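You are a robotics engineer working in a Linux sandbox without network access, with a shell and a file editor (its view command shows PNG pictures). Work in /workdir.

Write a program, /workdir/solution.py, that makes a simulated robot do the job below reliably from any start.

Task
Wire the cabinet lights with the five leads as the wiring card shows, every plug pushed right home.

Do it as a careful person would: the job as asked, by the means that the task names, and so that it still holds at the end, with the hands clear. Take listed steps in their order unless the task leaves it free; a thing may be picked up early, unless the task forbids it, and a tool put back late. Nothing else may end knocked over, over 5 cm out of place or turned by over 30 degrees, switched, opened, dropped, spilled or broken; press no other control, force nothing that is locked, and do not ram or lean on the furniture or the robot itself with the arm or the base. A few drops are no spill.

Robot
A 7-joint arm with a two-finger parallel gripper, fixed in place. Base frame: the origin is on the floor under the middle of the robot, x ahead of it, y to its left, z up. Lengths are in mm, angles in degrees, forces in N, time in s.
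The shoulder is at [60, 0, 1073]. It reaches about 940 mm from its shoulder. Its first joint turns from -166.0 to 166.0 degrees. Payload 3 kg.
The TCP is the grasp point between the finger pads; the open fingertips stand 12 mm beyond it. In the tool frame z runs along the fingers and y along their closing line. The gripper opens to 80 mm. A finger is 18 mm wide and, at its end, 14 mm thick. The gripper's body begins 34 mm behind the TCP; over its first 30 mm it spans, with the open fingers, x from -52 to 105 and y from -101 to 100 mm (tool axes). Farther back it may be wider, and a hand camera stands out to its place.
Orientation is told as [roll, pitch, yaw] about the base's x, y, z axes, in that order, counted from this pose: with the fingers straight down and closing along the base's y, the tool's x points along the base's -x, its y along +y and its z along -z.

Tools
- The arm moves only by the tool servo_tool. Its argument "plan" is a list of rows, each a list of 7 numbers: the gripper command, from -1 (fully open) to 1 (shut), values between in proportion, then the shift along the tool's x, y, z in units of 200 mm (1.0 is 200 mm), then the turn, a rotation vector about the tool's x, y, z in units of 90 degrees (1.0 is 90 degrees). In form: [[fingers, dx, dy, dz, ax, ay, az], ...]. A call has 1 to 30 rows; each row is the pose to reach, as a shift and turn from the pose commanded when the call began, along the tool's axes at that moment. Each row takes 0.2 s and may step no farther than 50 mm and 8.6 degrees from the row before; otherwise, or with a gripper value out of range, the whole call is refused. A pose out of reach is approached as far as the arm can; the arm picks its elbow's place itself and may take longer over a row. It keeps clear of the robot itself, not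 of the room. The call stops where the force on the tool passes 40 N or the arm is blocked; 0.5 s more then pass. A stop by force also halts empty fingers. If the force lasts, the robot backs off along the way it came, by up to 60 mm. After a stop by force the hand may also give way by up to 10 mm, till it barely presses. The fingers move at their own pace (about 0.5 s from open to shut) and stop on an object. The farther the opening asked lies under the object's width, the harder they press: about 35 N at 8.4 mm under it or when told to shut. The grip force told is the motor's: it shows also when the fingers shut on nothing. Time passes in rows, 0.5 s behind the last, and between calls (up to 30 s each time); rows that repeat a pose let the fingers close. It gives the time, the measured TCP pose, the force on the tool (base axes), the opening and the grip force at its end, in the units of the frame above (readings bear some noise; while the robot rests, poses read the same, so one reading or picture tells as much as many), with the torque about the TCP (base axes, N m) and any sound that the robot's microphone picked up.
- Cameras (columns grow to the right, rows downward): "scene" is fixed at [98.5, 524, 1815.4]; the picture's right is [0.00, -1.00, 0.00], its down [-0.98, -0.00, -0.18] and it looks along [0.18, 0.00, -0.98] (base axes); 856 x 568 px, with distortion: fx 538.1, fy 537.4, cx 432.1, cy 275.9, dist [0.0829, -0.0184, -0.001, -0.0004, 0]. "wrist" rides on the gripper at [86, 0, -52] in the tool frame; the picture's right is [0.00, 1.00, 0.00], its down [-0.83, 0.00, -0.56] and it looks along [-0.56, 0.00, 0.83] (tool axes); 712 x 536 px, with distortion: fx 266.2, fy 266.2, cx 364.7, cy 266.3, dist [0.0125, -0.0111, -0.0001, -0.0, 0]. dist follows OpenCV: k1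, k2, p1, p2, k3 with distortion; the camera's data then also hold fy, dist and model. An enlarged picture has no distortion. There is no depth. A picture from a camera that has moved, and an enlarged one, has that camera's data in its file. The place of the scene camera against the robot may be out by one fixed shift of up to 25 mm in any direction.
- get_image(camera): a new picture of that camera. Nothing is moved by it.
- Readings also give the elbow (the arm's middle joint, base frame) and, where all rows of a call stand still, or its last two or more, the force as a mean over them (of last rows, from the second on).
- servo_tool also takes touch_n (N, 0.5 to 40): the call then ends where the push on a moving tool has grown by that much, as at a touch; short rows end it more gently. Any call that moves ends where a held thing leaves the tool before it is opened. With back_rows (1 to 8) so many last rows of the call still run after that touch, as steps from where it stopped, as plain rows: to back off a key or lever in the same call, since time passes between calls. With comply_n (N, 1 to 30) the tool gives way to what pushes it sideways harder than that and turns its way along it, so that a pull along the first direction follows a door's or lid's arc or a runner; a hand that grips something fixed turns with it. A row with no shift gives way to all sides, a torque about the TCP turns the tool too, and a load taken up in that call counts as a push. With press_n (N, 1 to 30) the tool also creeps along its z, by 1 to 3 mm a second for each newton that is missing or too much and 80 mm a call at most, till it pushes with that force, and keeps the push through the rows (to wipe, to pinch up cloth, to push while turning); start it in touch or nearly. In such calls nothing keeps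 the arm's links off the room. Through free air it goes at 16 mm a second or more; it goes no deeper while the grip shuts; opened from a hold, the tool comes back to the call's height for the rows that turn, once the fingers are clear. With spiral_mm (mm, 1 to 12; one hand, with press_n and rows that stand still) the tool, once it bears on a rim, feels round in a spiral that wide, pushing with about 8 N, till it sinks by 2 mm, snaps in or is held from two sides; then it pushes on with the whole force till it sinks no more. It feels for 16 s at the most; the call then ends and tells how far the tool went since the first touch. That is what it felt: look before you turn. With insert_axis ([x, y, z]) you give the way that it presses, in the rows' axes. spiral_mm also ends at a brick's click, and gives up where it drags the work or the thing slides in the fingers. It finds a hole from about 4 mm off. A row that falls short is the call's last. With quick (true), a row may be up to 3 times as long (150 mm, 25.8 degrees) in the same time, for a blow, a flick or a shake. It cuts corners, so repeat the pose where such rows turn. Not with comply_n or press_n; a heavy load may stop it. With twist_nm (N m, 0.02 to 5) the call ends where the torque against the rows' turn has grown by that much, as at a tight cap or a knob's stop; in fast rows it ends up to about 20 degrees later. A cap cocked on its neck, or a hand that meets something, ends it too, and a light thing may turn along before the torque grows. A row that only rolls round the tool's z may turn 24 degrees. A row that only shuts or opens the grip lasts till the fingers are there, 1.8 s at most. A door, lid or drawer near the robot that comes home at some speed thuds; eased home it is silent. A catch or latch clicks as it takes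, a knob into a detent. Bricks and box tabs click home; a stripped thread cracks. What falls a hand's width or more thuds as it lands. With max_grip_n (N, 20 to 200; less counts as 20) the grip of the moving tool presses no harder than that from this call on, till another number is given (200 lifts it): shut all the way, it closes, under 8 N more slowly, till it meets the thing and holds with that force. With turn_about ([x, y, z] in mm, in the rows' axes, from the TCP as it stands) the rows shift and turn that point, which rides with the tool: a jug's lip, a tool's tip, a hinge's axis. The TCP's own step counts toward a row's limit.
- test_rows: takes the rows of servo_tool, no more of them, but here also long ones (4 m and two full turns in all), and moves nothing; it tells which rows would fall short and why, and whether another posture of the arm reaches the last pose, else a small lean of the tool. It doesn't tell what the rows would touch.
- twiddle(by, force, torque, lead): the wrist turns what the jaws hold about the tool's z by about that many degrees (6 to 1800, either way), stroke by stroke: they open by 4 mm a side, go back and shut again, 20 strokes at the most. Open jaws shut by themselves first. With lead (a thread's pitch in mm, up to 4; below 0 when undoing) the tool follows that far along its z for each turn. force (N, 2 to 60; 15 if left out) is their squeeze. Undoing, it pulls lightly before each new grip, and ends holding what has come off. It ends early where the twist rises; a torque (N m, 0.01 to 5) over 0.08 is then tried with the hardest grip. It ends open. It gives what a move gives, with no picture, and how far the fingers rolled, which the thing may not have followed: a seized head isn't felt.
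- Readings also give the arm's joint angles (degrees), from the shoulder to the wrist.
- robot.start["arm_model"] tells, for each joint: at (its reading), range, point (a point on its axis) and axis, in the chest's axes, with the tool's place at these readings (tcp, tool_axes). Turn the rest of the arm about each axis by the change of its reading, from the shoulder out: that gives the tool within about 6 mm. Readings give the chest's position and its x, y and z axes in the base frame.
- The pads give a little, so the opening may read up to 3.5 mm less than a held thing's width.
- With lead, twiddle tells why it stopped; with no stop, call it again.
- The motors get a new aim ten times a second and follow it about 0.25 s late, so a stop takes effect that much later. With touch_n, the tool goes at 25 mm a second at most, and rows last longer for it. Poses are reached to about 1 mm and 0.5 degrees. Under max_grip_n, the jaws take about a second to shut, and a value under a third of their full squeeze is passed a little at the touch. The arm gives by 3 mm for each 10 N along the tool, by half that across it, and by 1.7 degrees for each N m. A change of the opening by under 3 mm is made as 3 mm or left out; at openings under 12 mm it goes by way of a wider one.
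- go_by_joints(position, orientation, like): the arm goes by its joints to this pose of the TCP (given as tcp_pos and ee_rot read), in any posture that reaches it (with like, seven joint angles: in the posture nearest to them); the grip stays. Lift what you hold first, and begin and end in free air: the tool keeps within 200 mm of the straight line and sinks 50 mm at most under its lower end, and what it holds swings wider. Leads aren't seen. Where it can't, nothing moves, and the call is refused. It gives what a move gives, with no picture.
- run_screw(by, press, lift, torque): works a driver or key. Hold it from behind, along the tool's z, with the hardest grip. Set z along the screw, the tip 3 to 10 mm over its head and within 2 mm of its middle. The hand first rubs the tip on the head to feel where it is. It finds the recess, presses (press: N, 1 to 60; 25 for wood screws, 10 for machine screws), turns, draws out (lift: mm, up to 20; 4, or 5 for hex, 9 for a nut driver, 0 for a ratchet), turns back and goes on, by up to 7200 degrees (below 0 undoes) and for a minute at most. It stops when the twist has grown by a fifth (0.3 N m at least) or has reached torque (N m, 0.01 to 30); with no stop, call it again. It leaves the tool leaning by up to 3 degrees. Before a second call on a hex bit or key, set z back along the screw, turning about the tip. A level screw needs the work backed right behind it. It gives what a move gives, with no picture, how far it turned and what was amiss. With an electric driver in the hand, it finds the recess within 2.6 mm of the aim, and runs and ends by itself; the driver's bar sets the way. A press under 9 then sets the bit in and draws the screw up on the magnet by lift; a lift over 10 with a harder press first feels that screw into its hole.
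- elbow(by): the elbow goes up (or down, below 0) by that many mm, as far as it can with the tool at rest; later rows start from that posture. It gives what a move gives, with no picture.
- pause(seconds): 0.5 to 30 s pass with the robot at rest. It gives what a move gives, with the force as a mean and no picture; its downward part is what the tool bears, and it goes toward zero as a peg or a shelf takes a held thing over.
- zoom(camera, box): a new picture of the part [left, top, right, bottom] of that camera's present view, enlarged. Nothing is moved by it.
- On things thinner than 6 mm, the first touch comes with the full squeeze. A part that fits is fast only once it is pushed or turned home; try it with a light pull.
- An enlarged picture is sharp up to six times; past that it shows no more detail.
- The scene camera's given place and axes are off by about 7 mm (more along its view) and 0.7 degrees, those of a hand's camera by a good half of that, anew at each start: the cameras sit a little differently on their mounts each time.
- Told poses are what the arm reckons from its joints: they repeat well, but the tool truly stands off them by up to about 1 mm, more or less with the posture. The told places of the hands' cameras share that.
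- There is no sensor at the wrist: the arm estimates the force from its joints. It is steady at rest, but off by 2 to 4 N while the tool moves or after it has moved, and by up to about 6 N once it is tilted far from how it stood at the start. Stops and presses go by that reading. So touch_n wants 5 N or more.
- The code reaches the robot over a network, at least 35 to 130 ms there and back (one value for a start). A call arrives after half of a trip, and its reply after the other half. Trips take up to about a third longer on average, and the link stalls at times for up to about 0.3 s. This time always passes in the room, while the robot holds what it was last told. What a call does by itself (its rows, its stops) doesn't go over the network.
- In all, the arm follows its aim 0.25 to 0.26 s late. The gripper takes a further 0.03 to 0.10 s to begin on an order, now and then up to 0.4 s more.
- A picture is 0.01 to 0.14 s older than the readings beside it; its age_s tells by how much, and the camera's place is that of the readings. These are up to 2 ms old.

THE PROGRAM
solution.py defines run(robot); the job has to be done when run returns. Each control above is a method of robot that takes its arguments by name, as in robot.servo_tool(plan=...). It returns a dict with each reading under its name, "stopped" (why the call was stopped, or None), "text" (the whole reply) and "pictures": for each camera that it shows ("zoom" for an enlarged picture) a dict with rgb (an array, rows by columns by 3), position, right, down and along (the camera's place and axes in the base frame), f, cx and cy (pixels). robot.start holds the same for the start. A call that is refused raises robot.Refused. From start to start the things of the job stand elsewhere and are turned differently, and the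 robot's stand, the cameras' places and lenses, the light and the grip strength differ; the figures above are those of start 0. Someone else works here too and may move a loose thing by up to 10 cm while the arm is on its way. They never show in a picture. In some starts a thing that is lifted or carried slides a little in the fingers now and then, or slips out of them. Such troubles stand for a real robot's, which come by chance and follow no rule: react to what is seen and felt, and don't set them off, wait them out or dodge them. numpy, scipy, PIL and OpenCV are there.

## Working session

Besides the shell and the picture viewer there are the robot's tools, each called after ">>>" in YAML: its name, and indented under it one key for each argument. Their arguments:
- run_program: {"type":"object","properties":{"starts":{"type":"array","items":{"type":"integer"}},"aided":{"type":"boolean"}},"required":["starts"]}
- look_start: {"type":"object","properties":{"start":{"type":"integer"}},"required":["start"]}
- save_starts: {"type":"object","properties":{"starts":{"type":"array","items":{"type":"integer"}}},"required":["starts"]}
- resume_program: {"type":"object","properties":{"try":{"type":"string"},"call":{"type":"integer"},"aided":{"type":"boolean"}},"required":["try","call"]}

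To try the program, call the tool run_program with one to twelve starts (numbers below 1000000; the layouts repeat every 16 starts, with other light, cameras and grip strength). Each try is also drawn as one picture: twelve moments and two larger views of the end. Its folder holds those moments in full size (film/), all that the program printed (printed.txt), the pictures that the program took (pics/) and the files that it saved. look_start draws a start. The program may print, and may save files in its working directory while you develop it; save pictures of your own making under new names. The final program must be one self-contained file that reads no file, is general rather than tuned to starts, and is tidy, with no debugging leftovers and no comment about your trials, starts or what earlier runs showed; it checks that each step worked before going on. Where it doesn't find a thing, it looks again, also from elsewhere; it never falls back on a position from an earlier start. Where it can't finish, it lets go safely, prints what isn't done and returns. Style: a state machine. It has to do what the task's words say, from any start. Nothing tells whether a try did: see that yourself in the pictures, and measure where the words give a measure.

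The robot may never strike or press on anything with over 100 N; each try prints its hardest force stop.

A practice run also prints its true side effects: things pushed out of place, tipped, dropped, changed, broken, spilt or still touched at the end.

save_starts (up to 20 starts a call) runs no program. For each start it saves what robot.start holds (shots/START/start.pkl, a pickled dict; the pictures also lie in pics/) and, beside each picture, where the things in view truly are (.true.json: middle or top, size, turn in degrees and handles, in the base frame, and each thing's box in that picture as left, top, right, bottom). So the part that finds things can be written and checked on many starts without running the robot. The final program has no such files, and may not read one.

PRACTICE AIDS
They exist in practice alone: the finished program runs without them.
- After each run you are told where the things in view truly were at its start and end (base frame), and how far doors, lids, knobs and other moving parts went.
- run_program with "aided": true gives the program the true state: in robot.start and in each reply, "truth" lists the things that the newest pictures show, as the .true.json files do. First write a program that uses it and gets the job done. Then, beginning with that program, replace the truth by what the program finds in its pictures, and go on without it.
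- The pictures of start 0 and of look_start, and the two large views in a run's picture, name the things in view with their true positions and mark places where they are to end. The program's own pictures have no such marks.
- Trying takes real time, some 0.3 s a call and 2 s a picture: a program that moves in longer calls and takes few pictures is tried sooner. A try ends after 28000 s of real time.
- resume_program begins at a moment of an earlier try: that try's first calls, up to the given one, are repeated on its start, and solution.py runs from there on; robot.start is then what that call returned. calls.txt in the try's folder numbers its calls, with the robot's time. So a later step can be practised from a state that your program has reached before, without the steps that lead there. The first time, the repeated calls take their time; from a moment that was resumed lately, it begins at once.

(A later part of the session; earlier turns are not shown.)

```bash
cd /workdir && cat src/60_grips.py src/70_plan.py
```

```text
# -------------------------------------------------------------------------------------- grips

CARD_BOX = ((-250.0, 150.0, TABLE_Z), (750.0, 400.0, 400.0))
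PIN_LENGTH = PIN_TIP[0] - BODY_HALF[0]
FULL_STRETCH = 713.0
FINGERTIP = np.array([0.0, 0.0, 12.0])
PALM = np.array([(x, y, -34.0) for x in np.linspace(-52, 105, 9) for y in np.linspace(-101, 100, 11)])
SNUG = 19.0  # the opening that clears a plug between its seated neighbours


def stretch(pose):
    """How far the wrist's middle is from the shoulder."""
    fingers = pose.axes[:, 2]
    back = pose.tcp - 207.0 * fingers - SHOULDER
    along = back @ fingers
    return math.hypot(along, np.linalg.norm(back - along * fingers) - 88.0)


def within_reach(pose):
    """The pose, leant outward about its TCP as far as the arm needs to reach it."""
    outward = level(heading(pose.tcp - SHOULDER) - 90.0)
    leant = (Pose(pose.tcp, pose.yaw, pose.lean + lean * outward) for lean in range(0, 40, 3))
    return next((option for option in leant if stretch(option) < FULL_STRETCH), pose)


def finger_points(width):
    """Points on the outside of the fingers, in the tool's frame."""
    profile = ((12, 14.5), (3, 15), (-6, 15.2), (-14, 20), (-22, 25.5), (-33, 26))
    return np.array([(x, side * (width / 2 + share * thick), z) for x in (-9.0, 0.0, 9.0) for side in (-1, 1)
                     for share in (0.0, 0.5, 1.0) for z, thick in profile])


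def seated_plug(board, colour, socket, gap=0.0):
    return Plug(colour, board.world([SOCKETS[socket], -BODY_HALF[0] - gap, 0.0]), frame(board.yaw), 1.0, socket)


def seated_box(socket):
    """The room that a seated plug takes, with all that is under it."""
    return (SOCKETS[socket] - 7.0, -45.0, TABLE_Z), (SOCKETS[socket] + 7.0, 0.0, 7.0)


def in_hand(plug, pose):
    """The plug in the tool's frame as the flat pads hold it: midway between them and square to them."""
    pin, side = unit((plug.axes[:, 0] @ pose.axes) * [1.0, 0.0, 1.0]), np.array([0.0, 1.0, 0.0])
    return Plug(plug.colour, ((plug.middle - pose.tcp) @ pose.axes) * [1.0, 0.0, 1.0],
                np.column_stack([pin, side, np.cross(pin, side)]), plug.score)


def in_room(held, pose):
    return Plug(held.colour, pose.point(held.middle), pose.axes @ held.axes, held.score)


def fit_held(view, held, pose):
    """The held plug in the tool's frame as the view shows it, in case it slid."""
    def shown(points):
        x, y, z = ((points - pose.tcp) @ pose.axes).T
        return (abs(y) < 6.0) | (x > 10.5) | (z > 16.0)

    def fit(along, down, pitch):
        plug = fit_plug(edges, expected.moved([along, 0, down], [0, pitch, 0]), (1.5, 0.4, 1.5, 1, 3, 0.7), (2.5, 1.5, 1, 0.7), shown)
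        return Plug(held.colour, (plug.middle - pose.tcp) @ pose.axes, pose.axes.T @ plug.axes, plug.score)

    expected = in_room(held, pose)
    edges = [Edges(view, held.colour, expected.middle, shaded=True)]
    plain = fit(0, 0, 0)
    if plain.score > 0.8:
        return plain
    slid = max((fit(*start) for start in itertools.product((-6, -3, 0, 3, 6), (2, -1, -4), (-16, -8, 0, 8, 16))), key=lambda plug: plug.score)
    return slid if slid.score > plain.score + 0.12 else plain


def seating_pose(board, held, hole, depth, roll):
    """The hand's pose that has the held plug in line with a hole, its tip this deep in it."""
    way, upright = board.axes[:, 1], frame(board.yaw) @ FINGERS_DOWN
    pin = upright @ held.axes[:, 0]
    swing = unit(np.cross(pin, way)) * math.degrees(math.acos(np.clip(pin @ way, -1, 1)))
    pose = Pose.from_axes(hole, turn(way * roll) @ turn(swing) @ upright, wrist_yaw(board.yaw, hole))
    return pose.placing(held.point(PIN_TIP), hole + depth * way)


class Grip:
    def __init__(self, pose, width, cost):
        self.pose, self.width, self.cost = pose, width, cost


class Room:
    """What is in the hand's way, and the grips that keep clear of it."""

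    def __init__(self, board, seated, leads, wrist_span=WRIST_SPAN):
        self.board, self.seated, self.leads, self.wrist_span = board, list(seated), leads, wrist_span
        self.loose = [plug for lead in leads for plug in lead.loose if plug.score]
        self.cables = np.concatenate([np.zeros((0, 3))] + [lead.cable for lead in leads])

    def boxes(self, but=None):
        return [BOARD_BOX, CARD_BOX] + MODULE_BOXES + [seated_box(name) for name in self.seated if name != but]

    def clearance(self, pose, width, but=None):
        """How far the hand is from the table, the kit and the seated plugs."""
        fingers, palm = (self.board.local(pose.point(points)) for points in (finger_points(width), PALM))
        return min(box_distances(fingers, self.boxes(but)).min(), box_distances(palm, self.boxes(but)).min() + 2.0,
                   fingers[:, 2].min() - TABLE_Z + 1.0, palm[:, 2].min() - TABLE_Z - 12.0)

    def plug_clearance(self, pose, width, but=None):
        """How far the fingers are from the loose plugs."""
        fingers = pose.point(finger_points(width))
        boxes = [(-BODY_HALF, BODY_HALF), ((TAIL[0], -3.5, -3.5), (PIN_TIP[0], 3.5, 3.5))]
        return min([99.0] + [box_distances((fingers - plug.middle) @ plug.axes, boxes).min() for plug in self.loose
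                             if but is None or not plug.same_as(but, 8.0)])

    def cable_under(self, pose, width):
        """How many mm of cable lie where the fingers come down and close, beside what they are to take."""
        x, y, _ = ((self.cables - pose.point(FINGERTIP)) @ pose.axes).T
        return STRIDE * np.count_nonzero((abs(x) < 11.0) & (abs(y) > 4.0) & (abs(y) < width / 2 + 15.0))

    def cable_over(self, pose, width):
        """Whether a cable hangs where the fingers come down, so that they would jam it."""
        x, y, _ = ((self.cables - pose.point(FINGERTIP)) @ pose.axes).T
        return np.any((abs(x) < 13.0) & (abs(y) < width / 2 + 18.0) & (self.cables[:, 2] > self.board.table + 8.0))

    def seating_roll(self, held, socket):
        """The least roll about the pin with which the hand can push this plug home, or None."""
        hole = self.board.socket(socket)
        for roll in (0, 6, -6, 12, -12, 18, -18):
            if (stretch(seating_pose(self.board, held, hole, PIN_LENGTH + 8.0, roll)) < FULL_STRETCH - 3.0
                    and self.clearance(seating_pose(self.board, held, hole, PIN_LENGTH - 1.0, roll), SNUG, socket) > 0.5):
                return roll
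        return None

    def plug_grip(self, plug, socket):
        """The best way to take a lying plug so that it can go into the socket, or None."""
        yaw = within_wrist(wrist_yaw(plug.yaw, plug.middle), plug.middle, self.wrist_span)
        narrowest = max(SNUG - 1.0, plug.breadth + 3.0) + 0.3 * abs(wrap(yaw - plug.yaw))
        options = sorted((0.12 * abs(pitch) + 0.35 * abs(roll) + 0.12 * (28 - width) + 0.4 * abs(along + 1) + 0.3 * (above - 9),
                          pitch, roll, width, along, above)
                         for pitch in (0, 8, -8, 16, -16, -24) for roll in (0, 6, -6, 12, -12) for width in (28, 23, SNUG)
                         for along in (-1, -4, 2) for above in (9, 10.5) if width >= narrowest)
        best, seatable = None, {}
        for cost, pitch, roll, width, along, above in options:
            if best and cost >= best.cost:
                break
            pose = Pose(plug.middle, yaw, (pitch + plug.dip * (abs(plug.dip) > 8)) * level(yaw + 90) + roll * level(yaw))
            pose = pose.placing([0.0, 0.0, above], plug.point([along, 0.0, 0.0]))
            if not seatable.get(pitch, True) or stretch(pose) > FULL_STRETCH:
                continue
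            gap = min(self.clearance(pose, width), self.plug_clearance(pose, width, plug))
            if gap < 1.0 or self.cable_over(pose, width):
                continue
            if pitch not in seatable:
                seatable[pitch] = self.seating_roll(in_hand(plug, pose), socket) is not None
            cost += 0.5 * max(0.0, 3.0 - gap) + 0.05 * self.cable_under(pose, width)
            if seatable[pitch] and (best is None or cost < best.cost):
                best = Grip(pose, width, cost)
        return best

    def cable_grip(self, point, yaw):
        """The way to pinch a cable that runs through this point with this heading, or None."""
        yaw = min((wrist_yaw(yaw + flip, point) for flip in (0, 180)), key=lambda yaw: abs(yaw - wrist_middle(point)))
        for width in (16.0, 12.0):
            pose = within_reach(Pose([*point[:2], self.board.table + FINGERTIP[2]], yaw))
            pose = pose.placing(FINGERTIP, np.array([*point[:2], self.board.table]))
            pose = pose.shifted((self.board.table + 0.6 - pose.point(finger_points(width))[:, 2].min()) * UP)
            gap = min(self.clearance(pose, width), self.plug_clearance(pose, width))
            if stretch(pose) < FULL_STRETCH + 2 and gap > 1.2 and not self.cable_over(pose, width):
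                above = pose.point(FINGERTIP)[2] - self.board.table
                return Grip(pose, width, 0.4 * self.cable_under(pose, width) + above + 0.2 * (16 - width))
        return None

    def seated_grip(self, plug):
        """How a plug in its socket will sit in the hand, and the roll that goes with it."""
        for pitch in (0, -8, -16, -24):
            pose = Pose.pitched(plug.middle, plug.yaw, pitch).placing([0.0, 0.0, 8.0], plug.point([-3.0, 0.0, 0.0]))
            held = in_hand(plug, pose)
            roll = self.seating_roll(held, plug.socket)
            if roll is not None:
                return held, roll
        raise Trouble(f'the plug in {plug.socket} is out of reach')


def seat_gap(view, board, plug):
    """How far a plug stands out of its socket: infinite if the hole is empty, None if the view doesn't tell."""
    if spot_socket(view, board, plug.socket, 3.0) is not None:
        return math.inf
    edges = [Edges(view, plug.colour, plug.middle)]
    fits = [fit_plug(edges, seated_plug(board, plug.colour, plug.socket, gap), (2, 0.7, 0.5, 10, 2, 2), (2, 1.5, 1, 0.7))
            for gap in (0.0, 4.0, 8.0)]
    best = max(fits, key=lambda fit: fit.score + 0.1 * (fit is fits[0]))
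    return -board.local(best.middle)[1] - BODY_HALF[0] if best.score > 0.5 else None


def spot_cable(view, colour, point, yaw):
    """The place and heading of the cable that runs nearest to this point and heading, or None."""
    across = np.arange(-16, 16.01, 0.25)
    best = (0.0, None)
    for skew in range(-30, 31, 6):
        colours, _ = view.resample(plane_grid(point, level(yaw + skew + 90), level(yaw + skew), across, np.arange(-9.0, 9.1)))
        profile = ndimage.uniform_filter1d(np.median(strength(colours, colour), axis=0), 7)
        ridge = profile[14:-14] - np.maximum(profile[:-28], profile[28:])
        score = np.minimum(ridge, 0.3 + 0.2 * ridge) * np.exp(-(across[14:-14] / 12) ** 2)
        if score.max() > max(best[0], 0.07):
            best = (score.max(), (point + across[14 + score.argmax()] * level(yaw + skew + 90), yaw + skew))
    return best[1]


# ------------------------------------------------------------------------------ what comes next

# Plans are made in the board's plane. A route is a list of (x, y, spin) for the held end of a
# cable; the spin is counted from how it lay, in degrees or as a share of the whole.
STAGE = -16.0  # the depth at which a pin's tip waits before its hole
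STAGE_Y = STAGE + TAIL[0] - PIN_TIP[0]
HOME_Y = TAIL[0] - BODY_HALF[0]
OPEN_Y = (-215.0, -80.0)  # between these the table is open


def spread_evenly(points, count, weights=1.0):
    """So many points at equal distances along a line through the given ones."""
    points = np.asarray(points, float)
    along = np.r_[0, np.cumsum(np.linalg.norm(np.diff(points, axis=0) * weights, axis=1) + 1e-6)]
    return np.stack([np.interp(np.linspace(0, along[-1], count), along, column) for column in points.T], -1)


class Chain:
    """A cable and the plug on its far end as a springy chain that keeps its shape and rubs on the table."""

    STIFFNESS = 1.9e6    # in mm of cable weight, times mm squared
    PLUG_WEIGHT = 317.0  # in mm of cable
    AIRBORNE = 76.0      # so much of the cable is off the table behind the hand

    def __init__(self, board, cable, yaw, plug):
        """The cable leaves the hand with the heading yaw."""
        points = board.local(np.vstack([cable, plug.point(TAIL)]))[:, :2]
        length = np.linalg.norm(np.diff(points, axis=0), axis=1).sum()
        links = np.diff(spread_evenly(points, max(2, round(length / 16)) + 1), axis=0)
        self.start = points[0]
        self.lengths = np.r_[np.linalg.norm(links, axis=1) + 1e-6, -TAIL[0]]
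        ends = np.radians(np.array([yaw, plug.yaw]) - board.yaw + 90.0)
        self.angles = np.unwrap(np.r_[ends[0], np.arctan2(links[:, 1], links[:, 0]), ends[1]])

    def drag(self, routes, steps=42):
        """For each route, the chain's joints at each step, and how far it then turns from end to end."""
        routes = np.array([spread_evenly(route, steps, np.array([1.0, 1.0, 0.8])) for route in routes])
        lengths, count = self.lengths, len(self.lengths)
        springs = self.STIFFNESS / np.r_[lengths[0] / 2, lengths[1:-1], lengths[0] / 2]
        difference = np.eye(count) - np.eye(count, k=-1)
        arcs = np.cumsum(lengths)
        friction = lengths * np.clip((arcs - self.AIRBORNE) / 40 + 0.5, 0.02, 1)
        friction[-2:] = friction[-2] + 0.3 * self.PLUG_WEIGHT, 0.7 * self.PLUG_WEIGHT
        later = np.maximum.outer(np.arange(count), np.arange(count))

        def onward(values):
            return np.cumsum(values[:, ::-1], 1)[:, ::-1]

        def links_at(angles):
            return lengths[:, None] * np.stack([np.cos(angles), np.sin(angles)], -1)

        angles = np.tile(self.angles[1:], (len(routes), 1))
        speeds = np.ones(angles.shape)
        joints = [routes[:, :1, :2] + np.cumsum(links_at(angles), 1)]
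        for before, now in zip(np.moveaxis(routes, 1, 0), np.moveaxis(routes, 1, 0)[1:]):
            shift = (now - before)[:, None, :2]
            normals = links_at(angles + np.pi / 2)
            first = self.angles[0] + np.radians(now[:, 2])
            bending = (springs * (np.diff(np.c_[first, angles], axis=1) - np.diff(self.angles))) @ difference
            x, y = np.moveaxis(joints[-1], -1, 0)
            into_board = (np.maximum(y + np.r_[np.full(count - 1, 4.0), 12.0], 0) * (y < 25) * (arcs > self.AIRBORNE / 2)
                          * (x > BOARD_BOX[0][0]) * (x < BOARD_BOX[1][0]))
            wall = 30.0 * (into_board > 0)
            firm = (difference.T * springs @ difference
                    + normals[..., 1, None] * normals[:, None, :, 1] * onward(wall)[:, later])
            pushed = -bending - normals[..., 1] * onward(wall * (into_board + shift[..., 1]))
            for _ in range(2):
                drag = onward(friction / (speeds + 0.3))
                change = np.linalg.solve(firm + normals @ normals.transpose(0, 2, 1) * drag[:, later],
                                         (pushed - (normals * shift).sum(2) * drag)[..., None]).clip(-0.3, 0.3)
                speeds = np.linalg.norm(shift + np.cumsum(normals * change, 1), axis=2)
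            angles = angles + change[..., 0]
            joints.append(now[:, None, :2] + np.cumsum(links_at(angles), 1))
        return np.stack(joints, 1), np.degrees(angles[:, -1] - first)


def distance_to(points):
    """A function that tells how far places are from the nearest of these points."""
    def cells(places):
        return tuple(np.moveaxis(np.clip(np.round((places + 450) / 3), 0, [479, 239]).astype(int), -1, 0))

    free = np.ones((480, 240), np.uint8)
    free[0, 0] = 0
    free[cells(np.reshape(points, (-1, 2)))] = 0
    distances = 3 * cv2.distanceTransform(free, cv2.DIST_L2, cv2.DIST_MASK_PRECISE)
    return lambda places: distances[cells(places)]


class Obstacle:
    """A lead as it lies, or as it will hang once it is wired."""

    def __init__(self, cable, plugs, hangs):
        self.cable, self.hangs = cable, hangs
        self.from_cable, self.from_plugs = distance_to(cable), distance_to(plugs)

    @classmethod
    def lying(cls, board, lead):
        plugs = [plug.point([TAIL, TAIL / 2, 0 * TAIL, PIN_TIP / 2, PIN_TIP]) for plug in lead.loose if plug.score]
        return cls(board.local(lead.cable)[:, :2], board.local(np.reshape(plugs, (-1, 3)))[:, :2], len(lead.loose) < 2)

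    @classmethod
    def wired(cls, colour, *sockets):
        left, right = sorted(SOCKETS[name] for name in sockets)
        half, angles = (right - left) / 2, np.linspace(0, np.pi, 100)
        depth = math.sqrt(2 * (CABLE_LENGTH[colour] / math.pi) ** 2 - half ** 2)
        arc = np.c_[left + half * (1 - np.cos(angles)), HOME_Y - depth * np.sin(angles)]
        return cls(spread_evenly([(left, 0), *arc, (right, 0)], 130), np.zeros((0, 2)), True)

    def risk(self, joints):
        """For each route, the cost of ploughing into this lead and of the plug's ending beside it."""
        moves, places = np.linalg.norm(np.diff(joints, axis=1), axis=3), joints[:, 1:]
        plugs, cable = self.from_plugs(places), self.from_cable(places)
        nearest = np.minimum(plugs - 5, cable)
        by_cable, by_plug, beside = (0.0015, 0.05, 7.0) if self.hangs else (0.004, 0.02, 2.0)
        return (by_cable * (ramp(nearest, 10, 4) * moves)[:, :, 4:-2].sum((1, 2))
                + by_plug * (ramp(nearest, 18, 8) * moves)[:, :, -2:].sum((1, 2))
                + 6 * ramp(plugs[:, -1, -1], 50, 20) + beside * ramp(cable[:, -1, -1], 38, 12))

    def cover(self, cable, tails, middles):
        """How badly this lead hangs over a loose one's cable or the places for the fingers at its plugs, from 0 to 1."""
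        aside = 0.8 * (middles - tails)[..., ::-1] * [-1, 1]
        fingers = np.concatenate([middles - aside, middles, middles + aside], axis=-2)
        return np.maximum(ramp(self.from_cable(cable).min(-1), 16, 4), ramp(self.from_cable(fingers).min(-1), 28, 12))


def table_risk(board, joints, boxes):
    """For each route, the cost of the plug's nearing the table's edge, or ending where the fingers can't get at it."""
    middle = joints[:, -1, -1]
    away = np.linalg.norm((board.world(np.c_[middle, np.zeros(len(middle))]) - SHOULDER)[:, :2], axis=1)
    return (15 * ramp(joints[:, 1:, -1, 1].min(1), OPEN_Y[0] - 15, OPEN_Y[0] - 40)
            + 3 * ramp(middle[:, 1], OPEN_Y[0] + 20, OPEN_Y[0] - 15)
            + 2 * ramp(joints[:, -1, :, 1].min(1), OPEN_Y[0] - 30, OPEN_Y[0] - 90)
            + 9 * ramp(box_distances(middle, boxes), 55, 20) + 9 * ramp(away, 760, 830))


# A step takes a plug to a socket. It has no route while the fingers can't get at the plug.
Step = collections.namedtuple('Step', 'lead plug socket route cost')
# A tug pinches a lead's cable at a point, where it has the heading yaw, and pulls it along a route.
Tug = collections.namedtuple('Tug', 'lead point yaw route cost')


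def spin_to(board, yaw, place, socket):
    """By how much the wrist turns a plug on its way to a socket."""
    return wrist_yaw(board.yaw, board.socket(socket)) - wrist_yaw(yaw, place)


def route_to(board, lead, plug, socket, via=(), early=None):
    """A route for a plug's tail, with shares of the spin: even ones, unless early tells that before the last leg."""
    start, anchor = (board.local(end.point(TAIL))[:2] for end in (plug, lead.other(plug)))
    places = [start, start + 8 * unit(anchor - start)]
    if start[1] > STAGE_Y + 25:
        places.append([places[1][0], STAGE_Y])
    places = np.array([*places, *via, [SOCKETS[socket], STAGE_Y]])
    shares = np.r_[0, np.cumsum(np.linalg.norm(np.diff(places, axis=0), axis=1))]
    shares /= shares[-1]
    if early is not None:
        shares[:-1] *= early / shares[-2]
    return np.c_[places, shares]


class Planner:
    """Weighs the steps and tugs that are open as the leads lie now."""

    COVERING = 10.0  # the cost of wiring one lead over a loose one
    NO_GRIP = 7.0    # that of a plug which has first to be pulled into the open

    def __init__(self, room, chart, takeable):
        self.room, self.board, self.chart, self.takeable = room, room.board, chart, takeable
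        self.lying = {lead: Obstacle.lying(self.board, lead) for lead in room.leads}
        self.arcs = {wire: Obstacle.wired(*wire) for wire in WIRING}
        self.fresh = [lead for lead in room.leads if len(lead.loose) == 2]

    def grip(self, plug, socket):
        return self.room.plug_grip(plug, socket) if self.takeable(plug) else None

    def steps(self):
        """The steps, the best first: those that finish a lead, then those that begin one."""
        yield from sorted(self.second_steps(), key=lambda step: step.cost)
        yield from sorted(self.first_steps(), key=lambda step: step.cost)

    def second_steps(self):
        for lead in self.room.leads:
            if len(lead.loose) == 1:
                plug = lead.loose[0]
                socket = mate(lead.other(plug).socket)
                if socket not in self.room.seated:
                    grip = self.grip(plug, socket)
                    yield Step(lead, plug, socket, grip and route_to(self.board, lead, plug, socket), grip.cost if grip else 99.0)

    def routes(self, lead, plug, socket):
        """Routes for a lead's first plug, the lead's joints along them, and their costs on an empty table."""
        board, x = self.board, SOCKETS[socket]
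        routes = [route_to(board, lead, plug, socket)]
        routes += [route_to(board, lead, plug, socket, [(x + aside, out)], early)
                   for aside in (-140, -70, 0, 70, 140) for out in (-115, -190) for early in (0.0, 0.5, 1.0)]
        chain = Chain(board, lead.cable_from(plug), plug.yaw + 180.0, lead.other(plug))
        spin = spin_to(board, plug.yaw, plug.middle, socket)
        joints, turning = chain.drag([np.vstack([route, [x, HOME_Y, 1.0]]) * [1.0, 1.0, spin] for route in routes])
        ends = board.world(np.c_[joints[:, -1, -1], np.zeros(len(routes))])
        turning += [spin_to(board, board.yaw + 180.0 + angle, end, mate(socket)) for angle, end in zip(turning, ends)]
        twisted = (abs(turning - math.copysign(180.0, SOCKETS[mate(socket)] - x)) > 90) | crossings(joints[:, -1]).any((1, 2))
        crowded = ramp(np.linalg.norm(joints[:, -1, :6] - joints[:, -1, -1:], axis=2).min(1), 50, 20)
        lengths = np.array([np.linalg.norm(np.diff(route[:, :2], axis=0), axis=1).sum() for route in routes])
        astray = board.local(lead.cable)[:, 0].mean() - (x + SOCKETS[mate(socket)]) / 2
        return routes, joints, (table_risk(board, joints, self.room.boxes() + [seated_box(socket)])
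                                + 7 * twisted + 6 * crowded + 0.006 * lengths + (astray / 110) ** 2)

    def first_steps(self):
        """For each loose lead the best way to begin with it, costed with the best order for the others."""
        free = [wire for wire in WIRING if not set(wire) & set(self.room.seated)]
        obstacles = {**self.lying, **{wire: self.arcs[wire] for wire in free}}
        ways = collections.defaultdict(list)
        for lead, wire in itertools.product(self.fresh, free):
            for plug, socket in itertools.product(lead.plugs, wire[1:] if wire[0] == lead.colour else ()):
                grip = lead.cost < LOST and self.grip(plug, socket)
                routes, joints, costs = self.routes(lead, plug, socket)
                risks = {key: obstacle.risk(joints) for key, obstacle in obstacles.items() if key is not lead}
                ways[lead, wire].append((plug, socket, grip and routes, costs + (grip.cost if grip else self.NO_GRIP), risks))

        def best_step(lead, wire, leads, wires):
            """When only these leads and wires are left to do."""
            there = [key for key in obstacles if key is not lead
                     and (key in leads if key in self.fresh else key not in wires)]
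            rest = leads - {lead}
            later = remaining(rest, wires - {wire}) + self.COVERING * sum(self.cover(self.arcs[wire], other) for other in rest)
            steps = []
            for plug, socket, routes, costs, risks in ways[lead, wire]:
                costs = costs + sum(risks[key] for key in there)
                steps.append(Step(lead, plug, socket, routes[costs.argmin()] if routes else None, costs.min() + later))
            return min(steps, key=lambda step: step.cost)

        def best_steps(leads, wires):
            for lead in leads:
                steps = [best_step(lead, wire, leads, wires) for wire in wires if wire[0] == lead.colour]
                if steps:
                    yield min(steps, key=lambda step: step.cost)

        @functools.lru_cache(maxsize=None)
        def remaining(leads, wires):
            return min((step.cost for step in best_steps(leads, wires)), default=0.0)

        return best_steps(frozenset(self.fresh), frozenset(free))

    def cover(self, obstacle, lead):
        tails, middles = self.board.local([[plug.point(at) for plug in lead.plugs] for at in (TAIL, 0 * TAIL)])[..., :2]
        return float(obstacle.cover(self.lying[lead].cable, tails, middles))

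    def hindrances(self, step):
        """The leads to pull away before a step, each with what it is to come clear of and what that is worth."""
        arc = next(arc for wire, arc in self.arcs.items() if step.socket in wire)
        for lead in self.fresh:
            above = [self.lying[other] for other in self.room.leads if other not in self.fresh] if lead is step.lead else [arc]
            cover = max((self.cover(obstacle, lead) for obstacle in above), default=0.0)
            if cover > 0.65 and (lead is not step.lead or step.route is not None):
                yield lead, above, 1.5 * self.COVERING * cover
        if step.route is None:
            yield step.lead, [], math.inf

    def holds(self, lead, tried):
        """The best places at which to pinch a cable: cost, index and heading. Places already tried cost more."""
        cable, pixels = lead.cable, self.chart.view.project(lead.cable)
        shown = ndimage.map_coordinates(ndimage.maximum_filter(self.chart.leads[lead.colour], 3), pixels.T[::-1], order=1)
        found = []
        for k in range(4, len(cable) - 4, 2):
            yaw = heading(cable[k - 2] - cable[k + 2])
            grip = shown[k - 3:k + 4].mean() > 0.5 and self.room.cable_grip(cable[k], yaw)
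            if grip:
                from_plug = min(way for plug, way in zip(lead.plugs, (k, len(cable) - k)) if not plug.socket)
                found.append((grip.cost + 0.03 * from_plug + 3 * sum(np.linalg.norm(cable[k] - point) < 15 for point in tried), k, yaw))
        holds = []
        for hold in sorted(found):
            if all(abs(hold[1] - other[1]) > 10 for other in holds):
                holds.append(hold)
        return holds[:7]

    def tug(self, lead, above, tried):
        """The least risky way to pull a lead into the open and from under the obstacles above, or None."""
        board, boxes, tugs = self.board, self.room.boxes(), []
        others = [obstacle for other, obstacle in self.lying.items() if other is not lead]
        for cost, k, yaw in self.holds(lead, tried):
            start = board.local(lead.cable[k])[:2]
            halves = list(zip(lead.plugs, (lead.cable[k::-1], lead.cable[k:]), (yaw, yaw + 180.0)))
            ends = np.array([(*(start + (dx, dy)), spin) for dx in range(-150, 151, 30) for dy in range(-180, 121, 30)
                             for spin in (-50, 0, 50) if 25 < math.hypot(dx, dy) < 200])
            fine = (ends[:, 1] > OPEN_Y[0]) & (ends[:, 1] < OPEN_Y[1] + 10)
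            for plug, cable, _ in halves:
                if plug.socket:
                    anchor = board.local(plug.point(TAIL))[:2]
                    fine &= np.linalg.norm(ends[:, :2] - anchor, axis=1) < max(0.85 * STRIDE * len(cable), np.linalg.norm(start - anchor))
            routes = np.array([[(*start, 0.0), end] for end in ends[fine]])
            if not len(routes):
                continue
            passed = start + np.linspace(0.2, 1, 9)[:, None] * (routes[:, 1:, :2] - start)
            costs = (cost + 0.01 * abs(routes[:, 1, 2]) + 0.01 * np.linalg.norm(routes[:, 1, :2] - start, axis=1)
                     + 20 * ramp(box_distances(passed, boxes).min(1), 24, 12)
                     + sum(3 * ramp(np.minimum(other.from_plugs(passed), other.from_cable(passed)), 24, 10).mean(1) for other in others))
            landed = [Chain(board, cable, way, plug).drag(routes, 20)[0] for plug, cable, way in halves if not plug.socket]
            for joints in landed:
                costs += (table_risk(board, joints, boxes) + sum(other.risk(joints) for other in others)) / math.sqrt(len(landed))
            if len(landed) == 2:
                line = np.concatenate([landed[0][:, -1, ::-1], routes[:, 1:, :2], landed[1][:, -1]], axis=1)
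                costs += 7 * crossings(line).any((1, 2)) + 6 * ramp(np.linalg.norm(line[:, 0] - line[:, -1], axis=1), 45, 25)
                costs += sum(1.5 * self.COVERING * obstacle.cover(line, line[:, [1, -2]], line[:, [0, -1]]) for obstacle in above)
            tugs.append(Tug(lead, lead.cable[k], yaw, routes[costs.argmin()], costs.min()))
        return min(tugs, key=lambda tug: tug.cost, default=None)
```

```bash
cd /workdir && cat src/40_leads.py src/50_arm.py
```

```text
# -------------------------------------------------------------------------------------- leads

CABLE_LENGTH = {'red': 172.0, 'blue': 172.0, 'white': 318.0}
STRIDE = 3.0  # between the points of a cable
CLEAR = 25.0  # a way that costs less is surely a cable's
LOST = 90.0   # a way that costs this much is not


def crossings(lines):
    """For each line of points, which of its pieces cross which later ones."""
    start, piece = lines[:, :-1], np.diff(lines, axis=1)

    def side(points):
        offset = points[:, None] - start[:, :, None]
        return piece[:, :, None, 0] * offset[..., 1] - piece[:, :, None, 1] * offset[..., 0]

    straddles = side(start) * side(start + piece) < -1e-6
    return np.triu(straddles & straddles.transpose(0, 2, 1), 2)


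def uncrossed(way):
    """Where the two legs of a loop meet at a slight angle, they are taken to touch rather than to cross."""
    found = np.argwhere(crossings(way[None])[0])
    if len(found) % 2:
        i, j = found[0]
        if unit(way[i + 1] - way[i]) @ unit(way[j + 1] - way[j]) < -0.6:
            return np.vstack([way[:i + 1], way[j:i:-1], way[j + 1:]])
    return way


class Lead:
    """Two plugs and the cable from the first to the second."""

    def __init__(self, plugs, cable, cost):
        self.plugs, self.cable, self.cost = plugs, cable, cost
        self.colour = plugs[0].colour

    @classmethod
    def on_map(cls, chart, plugs, pixels, cost):
        """The cable lies on the table, but for where it hangs from a seated plug."""
        if not any(plug.socket for plug in plugs):
            pixels = uncrossed(pixels)
        along = STRIDE * np.arange(len(pixels))
        raised = np.max([ramp(way, 130, 15) * bool(plug.socket) for plug, way in zip(plugs, (along, along[::-1]))], axis=0)
        return cls(plugs, chart.place(pixels, chart.board.table + 2.0 - raised * (TABLE_Z + 2.0)), cost)

    @property
    def loose(self):
        return [plug for plug in self.plugs if plug.socket is None]

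    def other(self, plug):
        return self.plugs[plug is self.plugs[0]]

    def cable_from(self, plug):
        return self.cable if plug is self.plugs[0] else self.cable[::-1]


def trace(chart, gaps, start, ends):
    """Follows the cable from a plug's tail. For each end: the cost and the pixels; under None, the best way of all."""
    length = CABLE_LENGTH[start.colour]

    def tail_of(plug):
        tail, beyond = chart.view.project(plug.point([TAIL, 1.2 * TAIL]))
        return tail, math.atan2(*(beyond - tail)[::-1])

    tails = [tail_of(plug) for plug in ends]
    tail, angle = tail_of(start)
    offsets = np.array(list(itertools.product((-3.0, 0.0, 3.0), repeat=2))) / chart.step
    points, angles, costs = tail + offsets, np.full(9, angle), 0.2 * (offsets ** 2).sum(1) * chart.step ** 2 / 9
    bends = np.radians([-45, -30, -20, -13, -8, -4, 0, 4, 8, 13, 20, 30, 45])
    bend_costs = 0.9 * np.log1p((bends / np.radians(20)) ** 2)
    history, best = [], {}
    for count in range(1, int(1.25 * length / STRIDE)):
        parents = np.repeat(np.arange(len(points)), len(bends))
        angles = angles[parents] + np.tile(bends, len(points))
        costs = costs[parents] + np.tile(bend_costs, len(points))
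        points = points[parents] + np.c_[np.cos(angles), np.sin(angles)] * STRIDE / chart.step
        costs = costs + ndimage.map_coordinates(gaps, points.T[::-1], order=1, cval=1.0)
        order = np.argsort(costs)
        cells = (np.round(points[order] * chart.step / 1.5).astype(np.int64) @ [1, 4096]) * 64 + np.round(angles[order] / 0.2).astype(int) % 32
        keep = order[np.sort(np.unique(cells, return_index=True)[1])[:700]]
        points, angles, costs = points[keep], angles[keep], costs[keep]
        history.append((points, parents[keep]))
        stretch = count * STRIDE / length - 1
        for k, (tail, angle) in enumerate(tails):
            total = (costs + ((points - tail) ** 2).sum(1) * chart.step ** 2 / 8 + 3 * (1 + np.cos(angles - angle))
                     + (stretch / (0.04 if stretch > 0 else 0.07)) ** 2)
            if total.min() < best.get(k, (math.inf,))[0]:
                best[k] = (float(total.min()), count, int(total.argmin()))
        if stretch < -0.1:
            best[None] = (float(costs[0]), count, 0)
    ways = {}
    for k, (cost, count, index) in best.items():
        way = []
        for points, parents in history[count - 1::-1]:
            way.append(points[index])
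            index = parents[index]
        ways[k] = (cost, np.array(way[::-1]))
    return ways


def pairings(items):
    """Every way to split the items into pairs, with one left over if their number is odd."""
    if len(items) < 2:
        yield []
        return
    if len(items) % 2:
        for item in items:
            yield from pairings([other for other in items if other != item])
        return
    for other in items[1:]:
        for rest in pairings([item for item in items[1:] if item != other]):
            yield [(items[0], other)] + rest


def likely_pair(a, b, earlier):
    """By how much two plugs are taken for one lead's because they were so before."""
    if a.socket and b.socket == mate(a.socket):
        return 45.0
    return 8.0 * any(a.same_as(p) and b.same_as(q) for lead in earlier for p, q in (lead.plugs, lead.plugs[::-1]))


def link_plugs(chart, gaps, groups, earlier, whole):
    """The leads among plugs of one colour; a group holds one plug's readings. whole tells that no plug is missing."""
    leads = []
    plugs = [(k, plug, 25 * (options[0].score - plug.score)) for k, options in enumerate(groups)
             for plug in options if plug.score > options[0].score - 0.25]
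    # Leads that lie as before come first, and are then taken out so that no other way follows their cables.
    for (k, a, _), (j, b, _) in itertools.combinations(plugs, 2):
        if k != j and likely_pair(a, b, earlier) and {k, j} <= {entry[0] for entry in plugs}:
            cost, pixels = trace(chart, gaps, a, [b])[0]
            if cost < CLEAR:
                leads.append(Lead.on_map(chart, (a, b), pixels, cost))
                plugs = [entry for entry in plugs if entry[0] not in (k, j)]
                line = cv2.polylines(np.zeros(gaps.shape, np.uint8), [np.round(pixels).astype(np.int32)], False, 1, round(6 / chart.step))
                gaps = np.maximum(gaps, 0.7 * line)
    links, open_ends = {}, {}
    for k, plug, doubt in plugs:
        ends = [entry for entry in plugs if entry[0] != k]
        ways = trace(chart, gaps, plug, [entry[1] for entry in ends])
        open_ends.setdefault(k, ways[None][1])
        for index, (j, other, their_doubt) in enumerate(ends):
            lead = Lead.on_map(chart, (plug, other), ways[index][1], ways[index][0] + doubt + their_doubt)
            links.setdefault((min(k, j), max(k, j)), []).append((min(lead.cost, LOST) - likely_pair(plug, other, earlier), lead))
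    links = {pair: min(options, key=lambda option: option[0]) for pair, options in links.items()}
    for pair in min(pairings(list(open_ends)), key=lambda pairs: sum(links[pair][0] for pair in pairs)):
        cost, lead = links[pair]
        ends = [groups[k][0] for k in pair]
        if lead.cost >= LOST:
            halves = [open_ends[k][:round(CABLE_LENGTH[lead.colour] / STRIDE / 2)] for k in pair]
            lead = Lead.on_map(chart, ends, np.vstack([halves[0], halves[1][::-1]]), LOST - 1.0)
        if cost < LOST or (whole and len(links) == 1 and min(plug.score for plug in ends) > 0.6):
            leads.append(lead)
            for k in pair:
                del open_ends[k]
    for k, pixels in open_ends.items():
        before, end = chart.place(pixels[[-4, -1]], chart.board.table + BODY_HALF[2])
        axes = frame(heading(end - before))
        leads.append(Lead.on_map(chart, (groups[k][0], Plug(groups[k][0].colour, end - axes @ TAIL, axes)), pixels, LOST))
    return leads


def find_leads(chart, seated, earlier):
    """The leads that the map shows. Where a cable leads to no plug, one with a score of 0 stands in."""
    counts, readings = collections.Counter(colour for colour, *_ in WIRING), {}
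    for colour, count in counts.items():
        mine = [plug for plug in seated if plug.colour == colour]
        missing = 2 * count - len(mine)
        loose = sorted(chart.plugs(colour, seated, missing + 2) if missing else [], key=lambda pair: -pair[0].score)
        readings[colour] = [[plug] for plug in mine] + loose[:missing]
    bodies = np.zeros(chart.hidden.shape, bool)
    for options in itertools.chain(*readings.values()):
        bodies |= chart.shape_of(options[0], (BODY,))
    leads = []
    for colour, groups in readings.items():
        others = np.max([lead for name, lead in chart.leads.items() if name != colour], axis=0)
        cables = np.maximum(chart.leads[colour], 0.8 * chart.ridges * (colour == 'white'))
        gaps = 1.6 * (1 - np.clip(cv2.GaussianBlur(cables, (0, 0), 0.8 / chart.step) / 0.85, 0, 1))
        gaps = np.where(chart.hidden | bodies, 0.6, np.minimum(gaps, 1.6 - cv2.dilate(others, np.ones((3, 3)))))
        leads += link_plugs(chart, gaps, groups, earlier, len(groups) == 2 * counts[colour])
    return leads

# ------------------------------------------------------------------------------------ the arm

class Pose:
    """A pose of the hand. yaw is not wrapped, so that it also tells which way round the wrist goes.

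    With no lean the fingers point down and the camera looks along the heading yaw. lean is a
    rotation vector in the base's axes.
    """

    def __init__(self, tcp, yaw, lean=(0.0, 0.0, 0.0)):
        self.tcp, self.yaw, self.lean = np.array(tcp, float), float(yaw), np.array(lean, float)

    @classmethod
    def pitched(cls, tcp, yaw, pitch):
        return cls(tcp, yaw, pitch * level(yaw + 90.0))

    @classmethod
    def from_axes(cls, tcp, axes, near_yaw):
        swing = np.cross(-UP, axes[:, 2])
        lean = unit(swing) * math.degrees(math.atan2(np.linalg.norm(swing), -axes[2, 2]))
        yaw = heading(-(turn(lean).T @ axes)[:, 0])
        return cls(tcp, near_yaw + wrap(yaw - near_yaw), lean)

    @property
    def axes(self):
        return turn(self.lean) @ frame(self.yaw) @ FINGERS_DOWN

    def point(self, in_tool):
        return self.tcp + np.asarray(in_tool, float) @ self.axes.T

    def shifted(self, by):
        return Pose(self.tcp + by, self.yaw, self.lean)

    def placing(self, in_tool, at):
        """The pose with these axes that brings a point of the tool to a place."""
        return self.shifted(at - self.point(in_tool))

    def toward(self, other, share, pivot):
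        """A pose on the way to another, on which the tool's point pivot goes straight."""
        between = Pose(self.tcp, self.yaw + share * (other.yaw - self.yaw), self.lean + share * (other.lean - self.lean))
        return between.placing(pivot, self.point(pivot) + share * (other.point(pivot) - self.point(pivot)))


def wrist_middle(place):
    """The hand's yaw at this place with the last joint in the middle of its range."""
    return heading(place - SHOULDER) + 45.0


def wrist_yaw(yaw, place):
    """The one of yaw's turns that is nearest to the middle of the last joint's range."""
    return wrist_middle(place) + wrap(yaw - wrist_middle(place))


def within_wrist(yaw, place, span):
    return float(np.clip(yaw, wrist_middle(place) - span, wrist_middle(place) + span))


def opening(width):
    return 1.0 - width / 40.0


SHUT = 1.0
WRIST_SPAN = 163.0  # how far the last joint turns from its middle


class Arm:
    """Moves by poses in the base frame, and takes the hand camera's pictures."""

    def __init__(self, robot):
        self.robot = robot
        self.reply = robot.start
        self.grip = opening(min(robot.start['gripper_width'], 80.0))
        self.aim = self.measured(wrist_yaw(robot.start['ee_rot'][2], np.array(robot.start['tcp_pos'])))
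        self.heard = ''
        self.fix = None
        self.lens = dict(robot.start['pictures']['wrist'])
        camera = View(self.lens)
        self.eye_in_tool = (camera.eye - self.aim.tcp) @ self.aim.axes
        self.camera_in_tool = camera.axes @ self.aim.axes

    def measured(self, near_yaw=None):
        roll, pitch, yaw = self.reply['ee_rot']
        return Pose.from_axes(self.reply['tcp_pos'], frame(yaw, pitch, roll) @ FINGERS_DOWN,
                              self.aim.yaw if near_yaw is None else near_yaw)

    def settle(self):
        """Counts the next moves from where the hand stands, which takes out what it fell short by."""
        self.aim = self.measured()

    @property
    def width(self):
        return self.reply['gripper_width']

    @property
    def wrist_at_end(self):
        return min(abs(self.reply['joint angles'][-1] - end) for end in self.robot.start['arm_model']['range'][-1]) < 1.0

    def rows(self, poses):
        axes = self.aim.axes
        return [[float(v) for v in (self.grip, *((pose.tcp - self.aim.tcp) @ axes / 200),
                                    *(turn_between(axes, pose.axes) / 90))] for pose in poses]

    def path(self, goals, step, swing, pivot):
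        poses, start = [], self.aim
        for goal in goals:
            angle = abs(goal.yaw - start.yaw) + np.linalg.norm(goal.lean - start.lean)
            way = np.linalg.norm(goal.point(pivot) - start.point(pivot)) + math.radians(angle) * np.linalg.norm(pivot)
            count = max(1, math.ceil(way / step), math.ceil(angle / swing))
            poses += [start.toward(goal, k / count, pivot) for k in range(1, count + 1)]
            start = goal
        return poses

    def move(self, *goals, grip=None, step=40.0, swing=8.0, rest=0, pivot=(0.0, 0.0, 0.0), **options):
        """Goes through the poses. False if the robot stopped on the way."""
        if grip is not None:
            self.grip = grip
        poses = self.path(goals or [self.aim], step, swing, np.array(pivot))
        poses += poses[-1:] * rest
        self.heard = ''
        while poses:
            count = 1
            while count < min(30, len(poses)) and abs(poses[count].yaw - self.aim.yaw) < 150:
                count += 1
            part, poses = poses[:count], poses[count:]
            self.reply = self.robot.servo_tool(plan=self.rows(part), **options)
            self.heard += str(self.reply.get('heard') or '')
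            if self.reply['stopped']:
                here = self.measured(min(part, key=lambda pose: np.linalg.norm(pose.tcp - self.reply['tcp_pos'])).yaw)
                fine = self.path(part, 0.2 if step < 5 else 2.0, 1.0, np.zeros(3))
                self.aim = min([self.aim] + fine, key=lambda pose: self.gap(pose, here))
                return False
            self.aim = part[-1]
        return True

    @staticmethod
    def gap(a, b):
        """How far two poses are apart, a degree counted as 1.5 mm."""
        return math.hypot(np.linalg.norm(a.tcp - b.tcp), 1.5 * np.linalg.norm(turn_between(a.axes, b.axes)))

    def travel(self, *goals, **options):
        """Moves through free air and checks by the readings that the hand arrived."""
        for _ in range(2):
            went = self.move(*goals, **options)
            here = self.measured()
            if went and self.gap(here, goals[-1]) < 2.2:
                return True
            if not went:
                return False
            self.aim, goals = here, goals[-1:]
        return self.gap(here, goals[-1]) < 4.0

    def untwist(self):
        """Turns the upper arm back if it has rolled over, which costs the wrist some of its range. Wants free air."""
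        joints = self.reply['joint angles']
        if abs(joints[2]) > 75:
            like = [heading(self.aim.tcp - SHOULDER), 0.0, 0.0, joints[3], 0.0, joints[5], joints[6]]
            with contextlib.suppress(self.robot.Refused):
                self.reply = self.robot.go_by_joints(position=self.reply['tcp_pos'], orientation=self.reply['ee_rot'], like=like)
                self.settle()

    def eye_at(self, eye, yaw, pitch):
        """The hand's pose that puts its camera there."""
        return Pose.pitched(eye, wrist_yaw(yaw, eye), pitch).placing(self.eye_in_tool, eye)

    def camera(self):
        """The hand camera as it stands now, without a new picture."""
        here = self.measured()
        right, down, along = self.camera_in_tool @ here.axes.T
        return View(dict(self.lens, position=here.point(self.eye_in_tool), right=right, down=down, along=along), self.fix)

    def look(self, points):
        """An enlarged picture of the part of the hand camera's view that holds these points."""
        rows, cols = self.lens['rgb'].shape[:2]
        pixels = np.clip(self.camera().project(points), 0, [cols, rows])
        low, high = pixels.min(0), pixels.max(0)
        half = np.minimum(np.maximum((high - low) / 2, [cols / 12, rows / 12]), [cols / 2, rows / 2])
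        middle = np.clip((low + high) / 2, half, [cols, rows] - half)
        box = [int(round(v)) for v in (*(middle - half), *(middle + half))]
        picture = self.robot.zoom(camera='wrist', box=box)['pictures']['zoom']
        # The camera is placed by the hand's own reading, so that seeing and moving share one frame.
        eye = self.measured().tcp + View(picture).axes.T @ self.camera_in_tool @ self.eye_in_tool
        return View(dict(picture, position=eye), self.fix)
```

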